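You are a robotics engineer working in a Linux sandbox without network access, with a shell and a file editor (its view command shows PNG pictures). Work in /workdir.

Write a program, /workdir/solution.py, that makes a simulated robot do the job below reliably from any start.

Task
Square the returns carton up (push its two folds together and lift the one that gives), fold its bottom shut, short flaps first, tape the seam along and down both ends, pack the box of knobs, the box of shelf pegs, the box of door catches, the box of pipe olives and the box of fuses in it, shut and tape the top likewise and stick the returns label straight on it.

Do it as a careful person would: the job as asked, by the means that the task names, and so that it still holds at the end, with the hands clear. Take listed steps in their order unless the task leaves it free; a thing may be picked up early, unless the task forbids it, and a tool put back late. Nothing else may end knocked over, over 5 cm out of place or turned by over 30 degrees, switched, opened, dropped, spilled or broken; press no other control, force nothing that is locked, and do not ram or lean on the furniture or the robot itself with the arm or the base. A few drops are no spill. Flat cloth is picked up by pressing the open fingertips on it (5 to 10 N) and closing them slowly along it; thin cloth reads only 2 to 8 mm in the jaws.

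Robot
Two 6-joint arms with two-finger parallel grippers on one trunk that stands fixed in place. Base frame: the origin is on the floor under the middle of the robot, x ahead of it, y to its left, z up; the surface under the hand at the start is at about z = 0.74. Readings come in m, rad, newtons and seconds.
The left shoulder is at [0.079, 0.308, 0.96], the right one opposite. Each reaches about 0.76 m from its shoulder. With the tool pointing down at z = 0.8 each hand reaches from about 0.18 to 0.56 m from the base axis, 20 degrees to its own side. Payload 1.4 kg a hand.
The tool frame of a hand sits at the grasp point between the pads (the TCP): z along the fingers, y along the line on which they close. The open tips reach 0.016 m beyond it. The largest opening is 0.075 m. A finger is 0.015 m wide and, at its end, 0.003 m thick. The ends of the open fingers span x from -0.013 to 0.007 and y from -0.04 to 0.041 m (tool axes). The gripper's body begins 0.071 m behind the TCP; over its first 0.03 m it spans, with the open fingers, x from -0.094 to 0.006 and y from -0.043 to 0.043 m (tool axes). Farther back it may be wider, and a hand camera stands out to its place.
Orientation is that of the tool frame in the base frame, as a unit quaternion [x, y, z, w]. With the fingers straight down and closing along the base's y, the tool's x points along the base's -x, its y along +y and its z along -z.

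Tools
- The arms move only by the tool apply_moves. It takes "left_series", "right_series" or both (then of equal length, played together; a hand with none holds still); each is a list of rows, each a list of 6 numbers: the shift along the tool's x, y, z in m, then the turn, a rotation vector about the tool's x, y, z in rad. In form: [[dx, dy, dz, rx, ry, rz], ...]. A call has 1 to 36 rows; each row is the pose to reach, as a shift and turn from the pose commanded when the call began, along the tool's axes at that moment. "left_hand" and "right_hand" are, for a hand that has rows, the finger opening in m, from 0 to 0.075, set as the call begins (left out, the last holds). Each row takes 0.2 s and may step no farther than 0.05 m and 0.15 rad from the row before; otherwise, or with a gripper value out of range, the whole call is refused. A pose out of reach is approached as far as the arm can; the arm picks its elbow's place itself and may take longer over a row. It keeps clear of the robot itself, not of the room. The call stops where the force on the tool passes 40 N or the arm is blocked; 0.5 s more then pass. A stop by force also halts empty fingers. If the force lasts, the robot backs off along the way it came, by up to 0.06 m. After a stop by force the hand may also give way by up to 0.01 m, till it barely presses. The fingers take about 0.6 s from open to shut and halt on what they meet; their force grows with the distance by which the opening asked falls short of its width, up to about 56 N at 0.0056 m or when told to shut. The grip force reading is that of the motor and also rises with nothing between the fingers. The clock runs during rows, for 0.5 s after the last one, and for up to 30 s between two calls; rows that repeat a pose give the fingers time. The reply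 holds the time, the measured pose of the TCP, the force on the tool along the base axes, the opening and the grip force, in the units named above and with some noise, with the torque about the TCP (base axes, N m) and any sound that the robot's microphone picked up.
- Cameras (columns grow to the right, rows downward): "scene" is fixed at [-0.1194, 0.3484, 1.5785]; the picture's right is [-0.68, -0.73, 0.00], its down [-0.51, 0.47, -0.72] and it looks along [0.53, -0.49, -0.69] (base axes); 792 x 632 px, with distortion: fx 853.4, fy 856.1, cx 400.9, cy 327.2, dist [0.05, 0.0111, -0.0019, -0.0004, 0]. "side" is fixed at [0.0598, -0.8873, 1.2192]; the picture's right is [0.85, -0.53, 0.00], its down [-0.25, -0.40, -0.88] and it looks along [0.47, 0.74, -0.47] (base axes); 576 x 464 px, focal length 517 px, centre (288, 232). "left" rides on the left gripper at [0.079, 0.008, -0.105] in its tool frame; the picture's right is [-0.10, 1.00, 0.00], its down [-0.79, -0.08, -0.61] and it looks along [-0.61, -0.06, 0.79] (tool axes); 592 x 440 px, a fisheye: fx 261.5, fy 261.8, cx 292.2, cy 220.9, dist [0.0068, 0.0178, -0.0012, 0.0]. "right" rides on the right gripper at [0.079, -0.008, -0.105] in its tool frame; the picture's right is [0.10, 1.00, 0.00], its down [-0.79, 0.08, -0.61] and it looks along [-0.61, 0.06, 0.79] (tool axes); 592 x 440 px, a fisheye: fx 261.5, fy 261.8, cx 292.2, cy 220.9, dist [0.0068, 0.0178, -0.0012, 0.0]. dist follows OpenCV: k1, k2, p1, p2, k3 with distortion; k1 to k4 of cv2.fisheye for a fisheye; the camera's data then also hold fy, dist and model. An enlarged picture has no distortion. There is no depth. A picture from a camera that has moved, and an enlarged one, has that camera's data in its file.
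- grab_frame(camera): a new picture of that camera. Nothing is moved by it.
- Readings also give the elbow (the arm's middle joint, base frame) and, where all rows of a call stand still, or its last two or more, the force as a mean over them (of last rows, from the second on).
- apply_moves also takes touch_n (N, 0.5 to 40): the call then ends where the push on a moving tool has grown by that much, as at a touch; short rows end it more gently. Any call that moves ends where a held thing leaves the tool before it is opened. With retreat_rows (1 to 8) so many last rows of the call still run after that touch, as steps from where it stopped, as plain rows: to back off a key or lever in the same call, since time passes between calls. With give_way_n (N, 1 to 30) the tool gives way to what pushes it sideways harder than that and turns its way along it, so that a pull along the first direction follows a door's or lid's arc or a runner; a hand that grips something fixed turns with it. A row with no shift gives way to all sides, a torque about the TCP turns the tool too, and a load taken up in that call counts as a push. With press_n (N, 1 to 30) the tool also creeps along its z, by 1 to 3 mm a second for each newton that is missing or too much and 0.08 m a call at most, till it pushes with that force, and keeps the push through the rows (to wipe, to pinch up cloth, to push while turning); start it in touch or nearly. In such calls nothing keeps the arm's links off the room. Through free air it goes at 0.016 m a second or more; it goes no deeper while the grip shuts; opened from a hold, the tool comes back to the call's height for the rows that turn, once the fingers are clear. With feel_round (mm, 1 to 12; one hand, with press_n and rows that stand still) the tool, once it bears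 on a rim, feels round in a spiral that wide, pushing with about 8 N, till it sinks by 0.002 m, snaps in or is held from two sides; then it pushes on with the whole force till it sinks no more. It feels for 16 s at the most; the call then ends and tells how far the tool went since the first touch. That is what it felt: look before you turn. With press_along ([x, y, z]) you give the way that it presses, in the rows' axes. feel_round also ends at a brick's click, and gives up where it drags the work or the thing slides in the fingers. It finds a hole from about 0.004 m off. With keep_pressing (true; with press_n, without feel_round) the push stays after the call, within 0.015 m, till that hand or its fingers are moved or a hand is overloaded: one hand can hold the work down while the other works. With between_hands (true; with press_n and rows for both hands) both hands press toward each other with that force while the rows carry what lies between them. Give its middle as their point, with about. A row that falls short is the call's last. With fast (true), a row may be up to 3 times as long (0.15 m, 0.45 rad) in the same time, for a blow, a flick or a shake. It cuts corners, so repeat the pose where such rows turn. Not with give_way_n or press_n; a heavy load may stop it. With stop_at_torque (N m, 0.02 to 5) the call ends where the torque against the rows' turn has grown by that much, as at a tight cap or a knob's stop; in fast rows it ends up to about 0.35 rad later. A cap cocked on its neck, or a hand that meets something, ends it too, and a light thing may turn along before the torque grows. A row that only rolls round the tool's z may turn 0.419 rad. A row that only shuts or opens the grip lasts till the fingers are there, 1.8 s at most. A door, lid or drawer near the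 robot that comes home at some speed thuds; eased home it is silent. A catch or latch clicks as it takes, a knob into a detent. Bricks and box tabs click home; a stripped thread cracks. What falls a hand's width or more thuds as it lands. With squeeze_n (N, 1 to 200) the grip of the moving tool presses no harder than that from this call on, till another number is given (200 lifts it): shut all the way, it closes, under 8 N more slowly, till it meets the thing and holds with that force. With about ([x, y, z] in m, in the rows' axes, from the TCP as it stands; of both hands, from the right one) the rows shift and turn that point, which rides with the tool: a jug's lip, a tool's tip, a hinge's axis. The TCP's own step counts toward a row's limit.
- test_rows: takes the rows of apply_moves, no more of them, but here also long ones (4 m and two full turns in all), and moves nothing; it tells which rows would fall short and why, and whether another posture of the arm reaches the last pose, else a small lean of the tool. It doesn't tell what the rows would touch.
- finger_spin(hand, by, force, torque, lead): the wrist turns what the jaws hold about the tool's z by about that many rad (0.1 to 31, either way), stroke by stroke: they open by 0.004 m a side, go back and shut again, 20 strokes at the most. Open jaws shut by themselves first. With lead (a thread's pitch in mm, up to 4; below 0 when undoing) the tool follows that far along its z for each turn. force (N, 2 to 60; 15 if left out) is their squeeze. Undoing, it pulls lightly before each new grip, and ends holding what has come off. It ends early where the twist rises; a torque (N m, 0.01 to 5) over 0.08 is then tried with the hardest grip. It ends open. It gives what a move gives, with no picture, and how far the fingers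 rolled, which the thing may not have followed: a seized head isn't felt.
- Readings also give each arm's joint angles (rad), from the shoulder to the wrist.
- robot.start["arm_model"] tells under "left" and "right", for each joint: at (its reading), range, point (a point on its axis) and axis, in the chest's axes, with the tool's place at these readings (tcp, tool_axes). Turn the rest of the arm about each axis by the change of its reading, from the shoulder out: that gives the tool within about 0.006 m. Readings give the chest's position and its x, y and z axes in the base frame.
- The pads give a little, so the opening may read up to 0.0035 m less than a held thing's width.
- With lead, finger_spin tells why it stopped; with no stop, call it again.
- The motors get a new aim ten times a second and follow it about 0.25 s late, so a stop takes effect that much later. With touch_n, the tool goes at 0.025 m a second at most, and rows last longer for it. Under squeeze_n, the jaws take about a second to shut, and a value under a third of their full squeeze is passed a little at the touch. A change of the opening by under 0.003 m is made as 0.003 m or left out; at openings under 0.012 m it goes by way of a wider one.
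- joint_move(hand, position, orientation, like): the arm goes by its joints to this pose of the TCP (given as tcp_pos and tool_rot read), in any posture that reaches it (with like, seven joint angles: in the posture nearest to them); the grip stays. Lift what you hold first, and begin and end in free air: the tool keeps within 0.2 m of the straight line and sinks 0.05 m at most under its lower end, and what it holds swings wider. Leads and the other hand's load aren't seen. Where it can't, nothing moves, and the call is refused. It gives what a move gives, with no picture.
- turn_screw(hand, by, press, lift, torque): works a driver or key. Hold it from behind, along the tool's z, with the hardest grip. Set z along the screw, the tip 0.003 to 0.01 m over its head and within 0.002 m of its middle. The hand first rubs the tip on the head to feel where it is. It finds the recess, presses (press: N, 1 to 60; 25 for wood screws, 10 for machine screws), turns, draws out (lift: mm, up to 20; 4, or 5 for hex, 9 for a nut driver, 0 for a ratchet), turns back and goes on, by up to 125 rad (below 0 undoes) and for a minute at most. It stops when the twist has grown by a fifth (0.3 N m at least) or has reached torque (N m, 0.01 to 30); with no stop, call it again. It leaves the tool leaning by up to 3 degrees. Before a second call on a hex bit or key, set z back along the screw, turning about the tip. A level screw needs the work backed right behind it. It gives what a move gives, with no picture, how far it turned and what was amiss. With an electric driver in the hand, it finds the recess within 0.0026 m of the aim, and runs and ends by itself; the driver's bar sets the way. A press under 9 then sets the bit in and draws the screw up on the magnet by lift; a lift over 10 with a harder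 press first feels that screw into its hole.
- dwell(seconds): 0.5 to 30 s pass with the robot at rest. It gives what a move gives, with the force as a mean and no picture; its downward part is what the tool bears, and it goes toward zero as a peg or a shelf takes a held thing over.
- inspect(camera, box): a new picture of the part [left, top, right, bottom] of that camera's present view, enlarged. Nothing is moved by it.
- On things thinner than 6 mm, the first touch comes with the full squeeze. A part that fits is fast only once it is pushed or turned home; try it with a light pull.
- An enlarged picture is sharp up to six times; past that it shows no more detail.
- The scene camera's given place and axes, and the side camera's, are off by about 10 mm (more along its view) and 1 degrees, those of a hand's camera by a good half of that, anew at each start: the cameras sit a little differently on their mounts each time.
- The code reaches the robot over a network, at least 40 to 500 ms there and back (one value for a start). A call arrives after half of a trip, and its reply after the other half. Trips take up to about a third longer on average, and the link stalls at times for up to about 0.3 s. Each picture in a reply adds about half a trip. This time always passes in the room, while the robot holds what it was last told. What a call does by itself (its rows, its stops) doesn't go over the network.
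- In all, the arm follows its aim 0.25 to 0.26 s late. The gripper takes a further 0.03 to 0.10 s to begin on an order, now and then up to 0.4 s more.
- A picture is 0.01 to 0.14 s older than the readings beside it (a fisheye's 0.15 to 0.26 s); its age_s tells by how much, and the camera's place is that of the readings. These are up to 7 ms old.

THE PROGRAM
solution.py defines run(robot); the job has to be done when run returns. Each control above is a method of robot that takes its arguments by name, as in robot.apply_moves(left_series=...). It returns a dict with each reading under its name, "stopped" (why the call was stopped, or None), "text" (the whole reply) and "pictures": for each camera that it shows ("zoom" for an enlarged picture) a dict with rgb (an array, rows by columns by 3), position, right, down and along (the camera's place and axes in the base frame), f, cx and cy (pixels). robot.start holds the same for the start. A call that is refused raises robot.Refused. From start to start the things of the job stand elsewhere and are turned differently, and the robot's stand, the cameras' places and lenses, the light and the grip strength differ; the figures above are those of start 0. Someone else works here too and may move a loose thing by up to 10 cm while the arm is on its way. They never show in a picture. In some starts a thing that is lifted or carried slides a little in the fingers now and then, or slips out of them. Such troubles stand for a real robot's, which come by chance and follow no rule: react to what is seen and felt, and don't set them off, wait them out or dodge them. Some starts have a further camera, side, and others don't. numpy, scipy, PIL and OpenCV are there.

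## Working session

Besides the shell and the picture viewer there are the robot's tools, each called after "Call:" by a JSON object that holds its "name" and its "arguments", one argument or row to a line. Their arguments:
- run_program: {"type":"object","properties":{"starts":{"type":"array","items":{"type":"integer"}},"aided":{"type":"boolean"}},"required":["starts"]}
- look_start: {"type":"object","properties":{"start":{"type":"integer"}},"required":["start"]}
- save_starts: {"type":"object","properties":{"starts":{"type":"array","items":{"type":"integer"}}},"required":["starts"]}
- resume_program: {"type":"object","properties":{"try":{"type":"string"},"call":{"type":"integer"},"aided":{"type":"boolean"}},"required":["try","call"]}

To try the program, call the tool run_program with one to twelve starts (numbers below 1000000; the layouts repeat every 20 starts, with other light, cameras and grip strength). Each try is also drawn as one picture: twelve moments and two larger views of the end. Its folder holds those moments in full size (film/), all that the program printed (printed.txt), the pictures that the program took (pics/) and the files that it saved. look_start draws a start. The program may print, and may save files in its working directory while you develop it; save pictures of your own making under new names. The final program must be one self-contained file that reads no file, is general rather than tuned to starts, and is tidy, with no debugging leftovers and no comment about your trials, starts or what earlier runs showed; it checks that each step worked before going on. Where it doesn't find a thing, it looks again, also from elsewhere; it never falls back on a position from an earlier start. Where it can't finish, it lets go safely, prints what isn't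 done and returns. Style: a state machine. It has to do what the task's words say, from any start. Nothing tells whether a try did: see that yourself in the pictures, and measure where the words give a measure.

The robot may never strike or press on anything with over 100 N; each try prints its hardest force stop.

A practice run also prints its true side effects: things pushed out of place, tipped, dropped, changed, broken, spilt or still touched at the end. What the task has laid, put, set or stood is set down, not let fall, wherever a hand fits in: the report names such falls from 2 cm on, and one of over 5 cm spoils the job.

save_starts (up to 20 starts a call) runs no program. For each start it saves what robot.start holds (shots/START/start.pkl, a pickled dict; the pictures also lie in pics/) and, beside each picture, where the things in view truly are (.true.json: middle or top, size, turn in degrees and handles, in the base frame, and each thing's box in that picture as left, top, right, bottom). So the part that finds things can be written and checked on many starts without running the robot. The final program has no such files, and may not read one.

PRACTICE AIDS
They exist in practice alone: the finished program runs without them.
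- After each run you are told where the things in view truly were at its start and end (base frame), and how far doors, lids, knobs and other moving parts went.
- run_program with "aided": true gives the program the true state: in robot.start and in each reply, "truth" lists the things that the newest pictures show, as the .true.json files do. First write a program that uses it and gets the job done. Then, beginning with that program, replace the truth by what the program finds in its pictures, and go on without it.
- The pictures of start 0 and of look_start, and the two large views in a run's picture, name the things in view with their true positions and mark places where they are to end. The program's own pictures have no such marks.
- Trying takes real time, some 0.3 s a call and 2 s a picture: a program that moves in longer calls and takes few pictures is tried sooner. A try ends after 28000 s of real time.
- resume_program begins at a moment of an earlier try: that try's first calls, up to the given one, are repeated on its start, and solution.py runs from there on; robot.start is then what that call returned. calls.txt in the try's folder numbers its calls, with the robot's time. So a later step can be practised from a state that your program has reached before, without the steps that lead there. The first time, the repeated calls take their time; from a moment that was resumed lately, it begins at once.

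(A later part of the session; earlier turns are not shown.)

```bash
cd /workdir && cat src/i_boxes.py
```

```text
# ----------------------------------------------------------------------------
# The small boxes: out of the way first, into the carton later.
# ----------------------------------------------------------------------------
ANY_LEAN, UPRIGHT = rad([0, 15, 28, 37, 44, 50, 55]), rad([0, 6, 12])
BITE = 0.018

# Three boxes go side by side and two on top of them, all in the middle of the carton, where the short
# flaps don't reach. For each: its place across the carton, the box under it, and the hand's lean off the wall.
STOWAGE = {"knobs": (0.051, None, rad(12)), "shelf pegs": (-0.003, None, 0.0), "door catches": (-0.054, None, rad(-13)),
           "pipe olives": (0.044, "knobs", rad(7)), "fuses": (-0.046, "door catches", rad(-8))}


def box_grips(box, leans, lengthwise=False, skews=(0,), stretch=(0,)):
    """Tool poses in a box's frame, the skews that they are taken with, and the opening for them.
    A stretched grip takes the box nearer to its top and to the end that faces the hand."""
    yaw, lean, roll, skew, stretch = choices(vec(0, math.pi) + lengthwise * SHUT, leans, (0, math.pi), skews, stretch)
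    keep = (((lean > 0) | (roll == 0)) & ((lean > 0.7) | (stretch == 0)))[:, 0]
    corner = (box.size[int(lengthwise)] * np.cos(skew) - box.size[1 - lengthwise] * np.abs(np.sin(skew))) / 2
    back = np.minimum(stretch, 1) * (corner - 0.011) + 0.015 * np.maximum(stretch - 1, 0)
    p = times(box.size[2] / 2 - BITE + 0.006 * np.minimum(stretch, 1) + TIP[2] * np.cos(lean), Z) - times(back, heading(yaw))
    return pose(p, aimed(yaw, lean, roll))[keep], skew[keep], min(OPEN, box.size[1 - lengthwise] + 0.026)


def lean_of(T):
    return np.arccos(np.clip(-T[..., 2, 2], -1, 1))


class Boxing(Surveying):
    def rate_grips(self, hand, name, poses, opening, but=(), solid=()):
        """How well a hand can come down on a box in each of some poses."""
        return self.rate(hand, chained(hovering(poses, 0.06), poses), opening, ("table", name, *but),
                         [*solid, *self.load()], touched=self.room["table"])

    def ways_to_pick(self, hand, name, leans, plain=False):
        """The best few ways for a hand to take a box, as (score, grip, opening, skew)."""
        box, ways = self.things[name], []
        for lengthwise in (False, True)[:1 if plain or box.size[0] > 0.066 else 2]:
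            grips, skews, opening = box_grips(box, leans, lengthwise, rad([0, -12, 12] + [-24, 24] * (not lengthwise)),
                                              np.linspace(0, 2, 5))
            room = self.rate_grips(hand, name, box.T @ pose(R=rot(Z, skews)) @ grips, opening)
            cost = lean_of(grips) + 3 * np.abs(skews) + 3 * lengthwise + 60 * norm(origin(grips)[..., :2])
            score = np.minimum(room, 0.012) - 0.003 * cost[:, 0] + self.whim(len(room))
            ways += [(score[k], grips[k, 0], opening, skews[k, 0]) for k in np.flatnonzero(room > 0.001)]
        return sorted(ways, key=lambda way: -way[0])

    def out_of_reach(self, name):
        return not any(self.ways_to_pick(hand, name, ANY_LEAN) for hand in HANDS)

    def reach_of(self, hand, name, places, leans, **room):
        """How well a hand could take a box from each of some places."""
        grips, _, opening = box_grips(self.things[name], leans)
        poses = (places[:, None, None] @ grips).reshape(-1, 1, 4, 4)
        return self.rate_grips(hand, name, poses, opening, **room).reshape(len(places), len(grips)).max(1)

    def spots(self, name, margin, but, also=()):
        """Free places on the table for a box."""
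        box, ((front, _), (right, left)) = self.things[name], self.table
        x, y, yaw = choices(np.arange(front + 0.03, 0.7, 0.02), np.arange(max(right, -0.6), left, 0.02), rad(np.arange(0, 180, 30)))
        places = lying(x, y, origin(box.T)[2], yaw)[:, 0]
        gun = [(T, half + 0.04) for T, half in self.room[GUN]]
        places = places[self.room_at(box, places, but, [*also, *gun]) > margin]
        return np.random.default_rng(0).permutation(places)[:900]

    def ranks(self, name, places, **room):
        """For a box at each of some places: 3 if the right hand can take it upright, 2 if it can by leaning,
        1 if only the left hand can, else 0."""
        ranks = np.zeros(len(places))
        for rank, hand, leans in ((3, "right", UPRIGHT[:2]), (2, "right", ANY_LEAN[1:]), (1, "left", ANY_LEAN)):
            left = np.flatnonzero(ranks == 0)
            ranks[left[self.reach_of(hand, name, places[left], leans, **room) > 0.006]] = rank
        return ranks

    def plan_shuttle(self, name, places, worth):
        """The best way to take a box to one of some places with one hand, as (score, hand, way, place)."""
        places, worth = places[worth > 0], worth[worth > 0] - 0.01 * gap(places[worth > 0], self.things[name].T)[0]
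        places, worth = np.concatenate([places, places @ pose(R=rot(Z, math.pi))]), np.tile(worth, 2)
        plans = [(-1, None, None, None)]
        for hand in HANDS * bool(len(places)):
            for way in self.ways_to_pick(hand, name, ANY_LEAN)[:8]:
                room = self.rate_grips(hand, name, (places @ way[1])[:, None], way[2])
                score = np.where(room > 0.003, 3 * way[0] + np.minimum(room, 0.015) + worth + 0.2, -1)
                plans.append((score.max(), hand, way, places[np.argmax(score)]))
        return max(plans, key=lambda plan: plan[0])

    def shuttle(self, name, plan):
        _, hand, (_, grip, opening, skew), place = plan
        note(f"  shuttle {name} by {hand} lean {deg(lean_of(grip)):.0f} skew {deg(skew):.0f} to", origin(place).round(3), deg(yaw_of(axis(place, 0))).round())  # DEV
        self.pick(hand, name, grip, opening, skew)
        self.put(hand, place, opening)

    def sweep(self, name):
        """Pushes a box that neither hand can take toward one of the shoulders, with the flat of the closed fingers."""
        box, plans = self.things[name], []
        turn, lean, side, far = (v[:, 0] for v in choices(rad(np.arange(-30, 31, 10)), rad([45, 52, 59, 65]), (1, -1), (0.03, 0.06, 0.09)))
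        for hand in HANDS:
            yaw = yaw_of(origin(box.T) - SHOULDER[hand]) + turn
            push = times(side, heading(yaw + SHUT))
            places = shifted(box.T @ pose(R=rot(Z, wrap(yaw - yaw_of(axis(box.T, 0)), SHUT))), times(far, push))
            R, ahead = axes(aimed(yaw, lean)[..., 2], x=push), 0.012 * heading(yaw) + (0.013 - box.size[2] / 2) * Z
            start, end = (tip_at(origin(T) + ahead - times(np.abs(along(inv(T), push)) @ box.size / 2 + off, push), R)
                          for T, off in ((box.T, 0.02), (places, 0.007)))
            poses = np.stack([raised(start, 0.055), start, end, raised(shifted(end, -0.015 * push), 0.055)], 1)
            room = self.rate(hand, poses, but=("table", name), touched=self.room["table"])
            free = (self.room_at(box, places, [name]) > 0.015) & (self.room_at(box, between(box.T, places, 0.5), [name]) > 0.008)
            near = np.min([norm(origin(places) - shoulder) for shoulder in SHOULDER.values()], 0)
            score = np.where(free & (room > 0.002), 1 - near + 3 * np.minimum(room, 0.008) + self.whim(len(room)), -1)
            plans.append((score.max(), hand, poses[np.argmax(score)], places[np.argmax(score)]))
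        _, hand, poses, place = plans[best(np.array([plan[0] for plan in plans]), f"reach the {name}")]
        note("  sweep", name, hand, origin(box.T).round(3), origin(place).round(3), axis(poses[0], 2).round(2))  # DEV
        self.approach(hand, poses, 0)
        if not self.confirm(name, hand):
            raise Moved(f"the {name} isn't where it was thought to be")
        poses = shifted(poses, origin(self.things[name].T) - origin(box.T))
        self.move({hand: poses[:2]}, speed=0.07)
        self.settle(hand)
        self.move({hand: poses[2]}, speed=0.04, hold=1)
        self.move({hand: poses[3]}, hold=1)
        self.enter(name, box.placed(place))
        self.confirm(name, hand)

    def loose_boxes(self):
        return [name for name in BOXES if name in self.room]

    def make_room(self, zone, opened, but=()):
        """Moves the boxes out of some blocks, to where they can be taken while the open carton stands as given."""
        def in_the_way(name):
            later = self.ranks(name, self.things[name].T[None], but=["carton", *BOXES], solid=opened.blocks())
            return off_blocks(spread(self.room[name]), zone).min() < 0.004 or not later[0]

        stuck = []
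        for _ in range(3 * len(BOXES)):
            waiting = [name for name in self.loose_boxes() if name not in but and in_the_way(name)]
            if not waiting:
                return
            for margin, name in [(margin, name) for margin in (0.028, 0.016) for name in waiting]:
                places = self.spots(name, margin, [name], zone)
                ranks = self.ranks(name, places, but=["carton"], solid=opened.blocks())
                plan = self.plan_shuttle(name, places, 0.01 * ranks)
                if plan[0] > 0:
                    self.shuttle(name, plan)
                    break
            else:
                far = [name for name in stuck if name in waiting and self.out_of_reach(name)]
                if far:
                    self.sweep(far[0])
                stuck, zone = waiting, zone + [block(self.things[name].T, 0.28, 0.28, 0.2) for name in waiting]
        raise Trouble(f"there is no way to move the {waiting[0]} aside")

    def slot(self, name):
        """Where a box is to lie, in the carton's frame, with room for a finger between it and its neighbour."""
        (across, under, _), size = STOWAGE[name], self.things[name].size
        beside = [origin(T)[1] - (self.things[other].size[1] + size[1]) / 2 - 0.009
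                  for other, T in self.packed.items() if not under and STOWAGE[other][0] > across]
        floor = BOARD / 2 - HINGE[0] + (self.things[under].size[2] if under else 0)
        return pose((0, max(min([across, *beside]), across - 0.005), floor + size[2] / 2))

    def load(self):
        """The blocks of the boxes that are in the carton."""
        return [block(self.carton.T @ T, *self.things[name].size) for name, T in self.packed.items()]

    def lowering(self, name, grip):
        """Rows of tool poses from over the flaps down to a box's place, and how awkward each row is."""
        size, slot = self.things[name].size, self.slot(name)
        across, lean = origin(slot)[1], STOWAGE[name][2]
        half, pitch, outward = choices((0, math.pi), rad(np.linspace(-12, 12, 7)), rad([0, 8, 15]))
        sink = vec(0, 0.27, 0.55, 0.8, 1)
        lift = (size[1] * abs(math.sin(lean)) + size[0] * np.abs(np.sin(pitch))) / 2
        top = HINGE[1] + FLAP + size[2] / 2 + 0.022
        p = vec(0, np.interp(sink, (0, 0.55, 1), (0.3, 0.6, 1)) * across, top + sink * (origin(slot)[2] + lift - top))
        leans = lean * np.interp(sink, (0, 0.55, 1), (0, 0.45, 1)) + outward * np.interp(sink, (0, 0.55), (1, 0))
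        return self.carton.T @ pose(p, rot(X, leans) @ rot(Y, pitch) @ rot(Z, half)) @ grip, (np.abs(pitch) + 0.2 * outward)[:, 0]

    def plan_packing(self, name, ways):
        """The best of some ways to take a box such that the right hand can set it in the carton, or None."""
        plans = []
        for way in ways[:16]:
            poses, awkward = self.lowering(name, way[1])
            room = self.rate("right", poses, self.things[name].size[1], gripped=self.carton.blocks(), but=["carton"])
            score = np.where(room > -0.008, way[0] + np.minimum(room, 0.005) - 0.03 * awkward + 0.1, -1)
            plans.append((score.max(), way, int(np.argmax(score)), room[np.argmax(score)]))
        plan = max(plans, key=lambda plan: plan[0], default=(-1,))
        note("  packing", name, round(plan[0], 4), plan[2:])  # DEV
        return plan[1:3] if plan[0] > 0 else None

    def relay(self, name):
        """Brings a box to where the right hand can take it upright, or at least take it at all."""
        places = self.spots(name, 0.025, [name], [(T, half + 0.02) for T, half in self.room["carton"]])
        ranks = self.ranks(name, places)
        near = norm(origin(places) - SHOULDER["right"])
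        within_reach = bool(self.ways_to_pick("right", name, ANY_LEAN))
        plan = self.plan_shuttle(name, places, (ranks > 1 + within_reach) * (0.03 * ranks - 0.05 * np.abs(near - 0.46)))
        if plan[0] > 0:
            self.shuttle(name, plan)
        else:
            self.make_room([block(self.things[name].T, 0.28, 0.28, 0.2)], self.carton, [name])
            if self.out_of_reach(name):
                self.sweep(name)

    def pack(self, name):
        """Sets one box in its place in the carton."""
        for relays in range(4):
            plan = self.plan_packing(name, self.ways_to_pick("right", name, UPRIGHT, plain=True))
            lies = inv(self.carton.T) @ self.things[name].T
            if self.over_carton(name) and (plan is None or gap(lies, self.slot(name))[0] < 0.015):
                del self.room[name]
                self.packed[name] = lies
                return
            if plan is not None:
                break
            if relays == 3:
                raise Trouble(f"the right hand can't pack the {name}")
            self.relay(name)
        (_, grip, opening, skew), k = plan
        self.pick("right", name, grip, opening, skew)
        self.approach("right", self.lowering(name, grip)[0][k], margin=0.018)
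        self.confirm_carton()
        self.check_hold("right")
        poses, width = self.lowering(name, grip)[0][k], self.things[name].size[1]
        self.move({"right": chained(poses[:-1], between(poses[-2], poses[-1], 0.35))})
        self.settle("right")
        self.move({"right": raised(poses[-1], -0.003)}, speed=0.04, hold=1)
        short = origin(self.arms["right"].now)[2] - origin(poses[-1])[2]
        note(f"  {name} short by {short:.4f}")  # DEV
        if short > 0.016:
            self.move({"right": poses[::-1]})
            raise Trouble(f"the {name} has met something in the carton")
        self.release("right", self.carton.T @ self.slot(name), width + 0.007)
        del self.room[name]
        self.packed[name] = self.slot(name)
        self.move({"right": chained(backed(poses[-1], 0.025), poses[-3::-1])})
        self.check_packed(name)

    def look_inside(self, box):
        """A view of the place in the carton where a box should lie, and what may hide it there."""
        self.face("right", corners(box.blocks())[1::2], Z, 0.97)
        return [self.eyes.take("right")], [*self.carton.blocks(), *self.load()]

    def check_packed(self, name):
        """Sees how a box has come to lie in the carton."""
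        box = self.things[name].placed(self.carton.T @ self.packed.pop(name))
        views, hiding = self.look_inside(box)
        fit = self.eyes.refine(box, views, doubt(0.005, 0.08, 0.003, 0.03), hiding, starts=(16, 1))
        self.show(f"packed {name}", views, fit)  # DEV
        self.packed[name] = inv(self.carton.T) @ (fit.thing.T if fit.share > 0.4 else box.T)
        if fit.share < 0.15:
            self.find(name)

    def over_carton(self, name, margin=0.0):
        x, y, _ = at(inv(self.carton.T), origin(self.things[name].T))
        return max(abs(x) - LENGTH / 2, abs(y) - WIDTH / 2) < margin

    def find(self, name):
        """A box that isn't seen, and was last over the open carton, has gone into it."""
        try:
            super().find(name)
            self.packed.pop(name, None)
        except Trouble:
            if name not in BOXES or self.state is not State.PACK or not self.over_carton(name, 0.03):
                raise
            del self.room[name]
            self.packed.setdefault(name, self.slot(name))
```

```bash
cd /workdir && cat src/m_job.py && cat src/g_bench.py
```

```text
# ----------------------------------------------------------------------------
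# The job.
# ----------------------------------------------------------------------------
class State(enum.IntEnum):
    (SURVEY, CLEAR, SQUARE, STAND, BOTTOM_SHORT, BOTTOM_LONG, BOTTOM_TAPE, TURN, PACK,
     TOP_SHORT, TOP_LONG, TOP_TAPE, STOW, PEEL, LAY, PRESS, DONE) = range(17)


AIMS = ("find the things", "make room for the carton", "square the carton up", "stand it on end",
        "fold the bottom's short flaps", "fold the bottom's long flaps", "tape the bottom", "turn the carton over",
        "pack the boxes", "fold the top's short flaps", "fold the top's long flaps", "tape the top",
        "put the tape gun back", "peel the label off", "lay it on the carton", "press it on")
TRIES = 5


class Job(Labelling):
    """Each state's step returns the state to go to, or None for the next one. A step that meets trouble is
    backed out of and tried again from what is seen then."""

    def __init__(self, robot):
        super().__init__(robot)
        self.mishaps = Trouble, robot.Refused, ValueError, LookupError
        self.state = State.SURVEY
        self.tries = dict.fromkeys(State, 0)
        self.packed, self.taped = {}, None
        self.label_is, self.label_plan = "fed", None

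    @property
    def site(self):
        return self.top_site if self.state >= State.TURN else self.bottom_site

    def steps(self):
        return {State.SURVEY: self.survey, State.CLEAR: self.clear, State.SQUARE: self.square, State.STAND: self.stand,
                State.BOTTOM_SHORT: self.fold_short, State.BOTTOM_LONG: self.fold_long, State.BOTTOM_TAPE: self.seal,
                State.TURN: self.turn, State.PACK: self.pack_next,
                State.TOP_SHORT: self.fold_short, State.TOP_LONG: self.fold_long, State.TOP_TAPE: self.seal,
                State.STOW: self.stow_gun, State.PEEL: self.peel_label, State.LAY: self.lay_label, State.PRESS: self.press_label}

    def run(self):
        troubled = False
        while self.state is not State.DONE:
            if self.checkpoint(): return  # DEV
            try:
                self.state = self.fall_back() if troubled else self.steps()[self.state]() or State(self.state + 1)
                troubled = False
            except self.mishaps as trouble:
                print(f"While trying to {AIMS[self.state]}: {trouble}.")
                note("!!! TROUBLE", self.state.name, trouble, *([] if isinstance(trouble, Trouble) else [__import__("traceback").format_exc()]))  # DEV
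                self.tries[self.state] += 1
                self.back_off()
                if self.tries[self.state] >= TRIES:
                    return print("Not done:", "; ".join(AIMS[self.state:]) + ".")
                troubled = True
        self.checkpoint()  # DEV
        print("The carton is packed, taped and labelled.")

    def fall_back(self):
        """Looks at the carton after some trouble, and gives the state that suits it."""
        self.set_down()
        if self.state is not State.SURVEY:
            self.eyes.loosen(carton_doubt(0.008, 0.06, 0.04, dict.fromkeys(range(4), 0.1)))
            self.stand_back()
            self.watch()
        if self.state in (State.SQUARE, State.STAND) and self.carton.corner < rad(45):
            return State.CLEAR
        if self.state in (State.STAND, State.BOTTOM_SHORT, State.BOTTOM_LONG):
            return max(self.state, State.BOTTOM_SHORT) if self.on_end() else State.STAND
        if self.state >= State.PEEL:
            return {"fed": State.PEEL, "held": State.LAY, "laid": State.PRESS}[self.label_is]
        return self.state

    def clear(self):
        self.bottom_site, self.top_site = self.choose_site(BOTTOM_SITES, 0.16), self.choose_site(TOP_SITES, 0.1)
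        self.make_room(self.keep_out(), open_carton(self.top_site))

    def seal(self):
        if self.taped is not self.state:
            self.tape()
        if not self.check_tape():
            self.taped = None
            if self.tries[self.state] < 2:
                raise Trouble("the tape has gaps")
            print("The tape may still have gaps.")

    def turn(self):
        if self.least(LONG) > 70:
            self.eyes.expect(self.carton.folded(range(4), SHUT).upended(), carton_doubt(0.003, 0.015))
        if not self.on_end():
            self.turn_over()
        if not self.on_end():
            raise Trouble("the carton isn't upright")

    def pack_next(self):
        waiting = [name for name in BOXES if name not in self.packed]
        if waiting:
            self.centre()
            self.pack(waiting[0])
            return State.PACK

    def back_off(self):
        """Takes the load off both hands and sets down what they hold."""
        for step in (self.ease_off, self.set_down):
            try:
                step()
            except self.mishaps as trouble:
                note("!!! in recovery", step.__name__, trouble)  # DEV
                print(f"While backing off: {trouble}.")

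    def ease_off(self):
        self.move({hand: arm.now for hand, arm in self.arms.items()})
        empty = [hand for hand in HANDS if hand not in self.holding and not (hand == "left" and self.label_is == "held")]
        self.grip({hand: max(self.arms[hand].width, 0.03) for hand in empty if self.arms[hand].width > 0.0009} or {"left": self.arms["left"].width})
        self.retreat([hand for hand, arm in self.arms.items() if gaps_of(arm.balls(), self.blocks()) < 0.02])

    def set_down(self):
        """Puts back what is still between the fingers, and looks for what isn't."""
        for hand, (name, grip, width) in list(self.holding.items()):
            arm = self.arms[hand]
            self.grip({hand: 0}, hold=5)
            if arm.width > 0.012:
                self.holding[hand] = name, grip, arm.width
                self.put(hand, self.things[name].T, min(OPEN, width + 0.028))
            else:
                del self.holding[hand]
                arm.let_go()
                self.things[name] = self.things[name].placed(level(arm.now @ inv(grip), origin(self.things[name].T)[2]))
                self.find(name)


def run(robot):
    Job(robot).run()


# ----------------------------------------------------------------------------
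# What all steps share: looking, making way, picking up and putting down.
# ----------------------------------------------------------------------------
SURE = 0.66


class Moved(Trouble):
    """A thing is not where it was when the step was planned."""


def best(score, why, least=0.0):
    """The index of the best of some choices, if that is good enough."""
    k = int(np.argmax(score))
    note(f"  plan {why}: {score[k]:.4f} ({int((score > least).sum())} of {len(score)})")  # DEV
    if score[k] < least:
        raise Trouble(f"the arms can't {why}")
    return k


def hovering(T, by=0.06):
    """A tool drawn off its work, half up and half back."""
    return shifted(T, times(by, unit(Z - axis(T, 2))))


def over(T, by):
    """The same, but in the plane of the jaws."""
    up = Z - times(axis(T, 1) @ Z, axis(T, 1))
    return shifted(T, times(by, unit(up - axis(T, 2))))


def gazes(target, distances):
    """Tool poses from which a hand's camera has a point in plain sight, beside the fingers."""
    azimuth, height, roll, far = choices(rad(np.arange(0, 360, 20)), rad([28, 42, 56, 70, 84]),
                                         rad(np.arange(0, 360, 30)), distances)
    ray = aimed(azimuth, math.pi / 2 - height, roll)
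    return pose(target - times(far, ray[..., 2]), ray @ rot(X, rad(-22))) @ inv(HAND_CAMERA)


def downward(Q, poses):
    """The worth of looking from above."""
    return 3 * along(poses @ HAND_CAMERA, rot(X, rad(22))[:, 2]) @ -Z


class Bench(Motion):
    """The robot at its bench, and what it knows of the things there."""

    def __init__(self, robot):
        super().__init__(robot)
        self.things = {}
        self.holding = {}
        self.taken_from = {}

    @property
    def carton(self):
        return self.eyes.carton

    def whim(self, shape):
        """A little chance for the scores of some choices, so that a step that failed is tried another way."""
        tries = self.tries[self.state]
        return 0.002 * min(tries, 3) * np.random.default_rng(tries).random(shape)

    def enter(self, name, thing):
        """Notes where a thing lies."""
        self.things[name] = thing
        self.room[name] = thing.bounds()

    def screens(self, *but):
        """What may hide a thing from a camera."""
        return self.blocks((*FIXTURES, "card", "unseen", *but))

    def swept(self, hand, poses, width=0.0):
        """The balls of an arm in all of some poses."""
        middles, radii = self.arms[hand].balls(self.arms[hand].linkage.inverse(poses.reshape(-1, 4, 4))[0], width)
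        return middles.reshape(-1, 3), np.tile(radii, len(middles))

    def vantage(self, hand, target, other, distances=(0.3, 0.38, 0.46), worth=None, solid=()):
        """A pose near the present one from which to look at a point, clear of the other arm's balls.
        Where there is none, the hand's parking pose."""
        arm = self.arms[hand]
        poses = gazes(target, distances)
        room = self.rate(hand, poses, arm.width, solid=solid, held=arm.held, other=(other[0], other[1] + 0.012))
        poses, room = poses[room > 0.01, 0], room[room > 0.01]
        if not len(poses):
            return PARKED[hand]
        Q = arm.linkage.inverse(poses)[0]
        score = 60 * np.minimum(room, 0.03) - 0.5 * joint_distance(Q, arm.joints) + 0.8 * axis(poses, 2) @ -Z
        score += 3 * np.minimum(SIDE[hand] * (origin(poses)[:, 1] - target[1]), 0.2)
        return poses[np.argmax(score + (worth(Q, poses) if worth else 0))]

    def approach(self, hand, poses, width=None, margin=0.025, sweep=()):
        """Takes a hand to the first of some poses. Before that, the other arm gets out of the way of all
        of them, and of the blocks that the work will sweep through."""
        arm, idle, poses = self.arms[hand], self.arms[OTHER[hand]], poses.reshape(-1, 4, 4)
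        widest, sweep = max(arm.width, width or 0), [(T, half + 0.02) for T, half in sweep]
        way = self.way(hand, poses[0], widest, None, margin / 2)
        middles, radii = self.swept(hand, poses if way is None else chained(arm.linkage.forward(way[::-3]), poses), widest)
        if gaps_of(idle.balls(), [*self.blocks(FIXTURES), *sweep], other=(middles, radii + 0.015)) < 0.01:
            aside = self.vantage(idle.hand, origin(self.carton.T), (middles, radii + 0.012), solid=sweep)
            blocked = self.ways({idle.hand: aside}, {idle.hand: idle.width}, margin) is None
            self.travel(PARKED if blocked else {idle.hand: aside})
        self.travel({hand: poses[0]}, None if width is None else {hand: width}, margin)

    def retreat(self, hands):
        """Draws some hands off their work, each the way that is the freest."""
        paths = {}
        for arm in map(self.arms.get, hands):
            T, home = arm.goal, unit((SHOULDER[arm.hand] - origin(arm.goal)) * (1, 1, 0))
            ways = chained(hovering(T), backed(T, 0.05), raised(T, 0.06), shifted(T, 0.04 * (Z + home)), raised(T, 0.02))[:, None]
            paths[arm.hand] = ways[np.argmax(np.minimum(self.rate(arm.hand, ways, arm.width, held=arm.held), 0.02))]
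        if paths:
            self.move(paths, speed=0.12)

    def make_way(self, hand, blocks):
        """Parks an arm if it is in one of some blocks."""
        if gaps_of(self.arms[hand].balls(), blocks) < 0:
            self.travel({hand: PARKED[hand]})

    def face(self, hand, points, normal, least):
        """Takes a hand's camera to where it sees some points of a surface, near enough to its normal (a cosine)."""
        def worth(Q, poses):
            eyes = origin(poses @ HAND_CAMERA)
            return 10 * (np.minimum(unit(eyes - middle) @ normal, least) - screened(eyes[:, None], points, self.carton.blocks()).mean(1))

        middle = points.mean(0)
        self.travel({hand: self.vantage(hand, middle, self.arms[OTHER[hand]].balls(), (0.22, 0.28, 0.36), worth)})

    def stand_back(self, hands=HANDS):
        """Takes hands to where they see the carton."""
        def worth(Q, poses):
            """The arm is not to hide the carton from the scene camera."""
            middles, radii = self.arms[hand].balls(Q)
            return 300 * self.whim(len(Q)) - 2.5 * behind(origin(self.eyes.fixed["scene"].T), points, middles, radii).mean(-1)

        target, points, goals = origin(self.carton.T), corners(self.carton.blocks()[1::3] + self.carton.blocks()[::3]), {}
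        for hand in hands:
            other = OTHER[hand]
            balls = self.swept(other, goals[other], OPEN) if other in goals else self.arms[other].balls()
            goals[hand] = self.vantage(hand, target, balls, worth=worth)
        self.travel(goals)

    def views(self, P, hands=HANDS):
        """New views of some points, from the fixed cameras and from the hands that face them."""
        views = [self.eyes.take(name, P) for name in self.eyes.fixed]
        for arm in map(self.arms.get, hands):
            rays = unit(at(inv(arm.linkage.camera(arm.joints)), P))
            if np.mean((rays[:, 2] > 0.55) & (rays[:, 1] < 0.3)) > 0.15:
                views.append(self.eyes.take(arm.hand))
        return views

    def shapes(self):
        """The shapes that the carton may have come to."""
        return [self.carton]

    def watch(self, hands=HANDS):
        """Looks at the carton. Where it isn't as expected, searches for it, also in other shapes."""
        views, others = self.views(corners(self.carton.blocks()), hands), self.screens("carton")
        fit = self.eyes.fit(views, others)
        self.show("watch", views, fit)  # DEV
        if fit.share < 0.68:
            views = [self.eyes.take(name) for name in self.eyes.fixed] + [view for view in views if view.camera in HANDS]
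            fit = self.seek(views, others, self.shapes(), fit)
        fit = self.unfold(views, others, fit)
        if fit.share < 0.5 or fit.count < 40:
            raise Trouble("the carton isn't seen")
        self.eyes.believe(fit)
        for view, T in zip(views, fit.cameras):
            view.T = T
        self.views_seen = views

    def seek(self, views, others, shapes, fit):
        """The best fit of the carton in any of some shapes, anywhere near."""
        loose = carton_doubt(0.01, 0.06, 0.1, dict.fromkeys(range(4), 0.15), height=0.003)
        known = self.eyes.carton, self.eyes.cov.copy()
        for shape, reach, turn in [(shape, *how) for how in ((0.14, 36), (0.2, 88)) for shape in shapes]:
            if turn > 36 and fit.share > 0.65:
                break
            for guess in search(views[-3:], shape, reach, rad(np.arange(-turn, turn + 1, 4)), 3):
                self.eyes.expect(guess, loose)
                trial = self.eyes.fit(views, others, starts=(16, 4))
                if trial.evidence > fit.evidence + 10:
                    fit, known = trial, (guess, self.eyes.cov.copy())
            if fit.share > 0.85:
                break
        self.eyes.carton, self.eyes.cov = known
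        self.show("seek", views, fit)  # DEV
        return fit

    def unfold(self, views, others, fit):
        """A better fit, where one of the upper flaps stands otherwise than it was thought to."""
        met, carton = np.concatenate(fit.met), fit.thing
        for side in range(4):
            own = met[fit.part == 3 * side + 1]
            if len(own) < 6 or np.mean(own > 0.3) > 0.45:
                continue
            angles = rad(np.arange(-20, 116, 4))
            scores = [sum(evidence(Outline(view, carton.folded([side], angle), others).met(1.5)) for view in views)
                      for angle in angles]
            carton = carton.folded([side], angles[int(np.argmax(scores))])
        if max(abs(angle - fit.thing.flaps[key]) for key, angle in carton.flaps.items()) < rad(6):
            return fit
        known = self.eyes.carton, self.eyes.cov.copy()
        self.eyes.expect(carton, carton_doubt(0.004, 0.03, 0.03, dict.fromkeys(range(4), 0.06), height=0.002))
        trial = self.eyes.fit(views, others, starts=(8, 1))
        self.show("unfold", views, trial)  # DEV
        if trial.evidence > fit.evidence + 5:
            return trial
        self.eyes.carton, self.eyes.cov = known
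        return fit

    def confirm_carton(self, hands=HANDS):
        """Looks at the carton once more before touching it."""
        before = self.carton.T
        self.eyes.loosen(carton_doubt(0.003, 0.015, 0.005))
        self.watch(hands)
        distance, angle = gap(before, self.carton.T)
        if distance > 0.02 or angle > 0.15:
            raise Moved("the carton has moved")

    def find(self, name):
        """Searches the table for a thing, from one place after another."""
        thing, hunch = self.things[name], None
        middle = at(thing.T, thing.heart)
        self.room.pop(name, None)
        for reach, offset in ((0.15, NOWHERE), (0.2, 0.05 * X), (0.7, 0.15 * Y), (0.7, -0.15 * Y), (0.7, 0.1 * X)):
            target = at(hunch.T, hunch.heart) if hunch else middle + offset
            hand = "left" if target[1] > -0.1 else "right"
            self.make_way(OTHER[hand], [block(pose(target + 0.2 * Z), 0.2, 0.2, 0.4)])
            self.travel({hand: self.vantage(hand, target, self.arms[OTHER[hand]].balls(), (0.24, 0.3, 0.38), downward)})
            views = [self.eyes.take(camera) for camera in (*self.eyes.fixed, hand)]
            spans = [np.clip(middle[i] + vec(-reach, reach), *limits) for i, limits in enumerate(self.table)]
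            found, merit = self.eyes.locate(thing.postures(), views, *spans, self.screens())
            self.show("find " + name, views, self.eyes.last)  # DEV
            usual = found and np.array_equal(found.size, thing.postures()[0].size)
            if usual and merit > SURE or found and hunch and gap(found.T, hunch.T)[0] < 0.012:
                return self.enter(name, found)
            hunch = found
        self.room[name] = thing.bounds()
        raise Trouble(f"the {name} can't be found")

    def confirm(self, name, hand):
        """Looks at a thing from close by, before it is touched or after it has been put down."""
        thing = self.things[name]
        views = self.views(corners(thing.bounds()), [hand])
        fit = self.eyes.refine(thing, views, doubt(0.005, 0.1, 0.003), self.screens(name), starts=(30, 4, 1))
        self.show("confirm " + name, views, fit)  # DEV
        if fit.merit > 0.58:
            self.enter(name, fit.thing.placed(level(fit.thing.T, origin(thing.T)[2])))
        else:
            self.find(name)
        distance, angle = gap(thing.T, self.things[name].T)
        return distance < 0.02 and angle < 0.3

    def grasp(self, hand, name, grip, opening, skew=0.0, squeeze=None):
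        """Grips a thing with the tool at a pose in the thing's frame; a skewed grip turns it into line."""
        def place():
            return self.things[name].T @ pose(R=rot(Z, skew)) @ grip

        self.approach(hand, chained(over(place(), 0.07), place()), opening)
        arm = self.arms[hand]
        if not self.confirm(name, hand) or arm.linkage.inverse(over(place(), vec(0.04, 0)))[1].min() < 0:
            raise Moved(f"the {name} isn't where it was thought to be")
        thing = self.things[name]
        self.taken_from.setdefault(name, thing.T)
        self.move({hand: over(place(), 0.04)})
        self.settle(hand)
        self.move({hand: place()}, speed=0.07)
        self.settle(hand)
        off = self.off_course(hand)
        if off[2] > 0.008 or abs(off @ axis(arm.goal, 1)) > 0.01 or norm(off) > 0.016:
            self.move({hand: over(place(), 0.05)})
            raise Trouble(f"the {hand} hand doesn't get down round the {name}")
        self.grip({hand: 0}, squeeze_n=squeeze or thing.squeeze)
        across, size = np.abs(axis(grip, 1)), 2 * thing.bounds()[0][1]
        if not size[np.argmax(across)] - 0.008 < arm.width < across @ size + 0.008:
            raise Trouble(f"the {hand} hand has missed the {name}")
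        balls = thing.balls()
        arm.take(thing.weight, at(inv(grip), thing.middle), np.column_stack([at(inv(grip), balls[:, :3]), balls[:, 3]]))
        self.holding[hand] = name, grip, arm.width
        del self.room[name]

    def pick(self, hand, name, grip, opening, skew=0.0):
        self.grasp(hand, name, grip, opening, skew)
        self.move({hand: over(self.arms[hand].goal, 0.05)})
        self.check_hold(hand)

    def check_hold(self, hand):
        name, _, width = self.holding[hand]
        if self.arms[hand].width < width - self.things[name].play:
            raise Slipped(f"the {name} has slipped in the {hand} hand")

    def release(self, hand, place, opening):
        """Opens the hand where the thing that it holds has come to rest."""
        name = self.holding.pop(hand)[0]
        self.arms[hand].let_go()
        self.grip({hand: opening})
        self.enter(name, self.things[name].placed(place))

    def put(self, hand, place, opening):
        """Carries what a hand holds to a place on the table and leaves it there."""
        T = place @ self.holding[hand][1]
        self.approach(hand, chained(over(T, 0.05), T), margin=0.018)
        self.check_hold(hand)
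        self.move({hand: chained(raised(T, 0.02), raised(T, 0.008))})
        self.leave(hand, place, opening)

    def leave(self, hand, place, opening):
        name, grip, _ = self.holding[hand]
        self.move({hand: raised(place @ grip, -0.003)}, speed=0.04)
        self.release(hand, place, opening)
        self.move({hand: over(place @ grip, vec(0.03, 0.07))}, speed=0.15, hold=1)
        self.confirm(name, hand)

    def room_at(self, thing, places, but=(), also=()):
        """How far a thing would be from everything else at some places; below zero also where it overhangs."""
        P = at(places[:, None], spread(thing.placed(pose()).bounds()))
        foot, (low, high) = P[:, -25:, :2], np.transpose(self.table)
        room = np.minimum(foot - low, high - foot).min((1, 2)) - 0.005
        on = room > 0
        room[on] = off_blocks(P[on], [*self.blocks((*FIXTURES, *but)), *also]).min(1)
        return room
```

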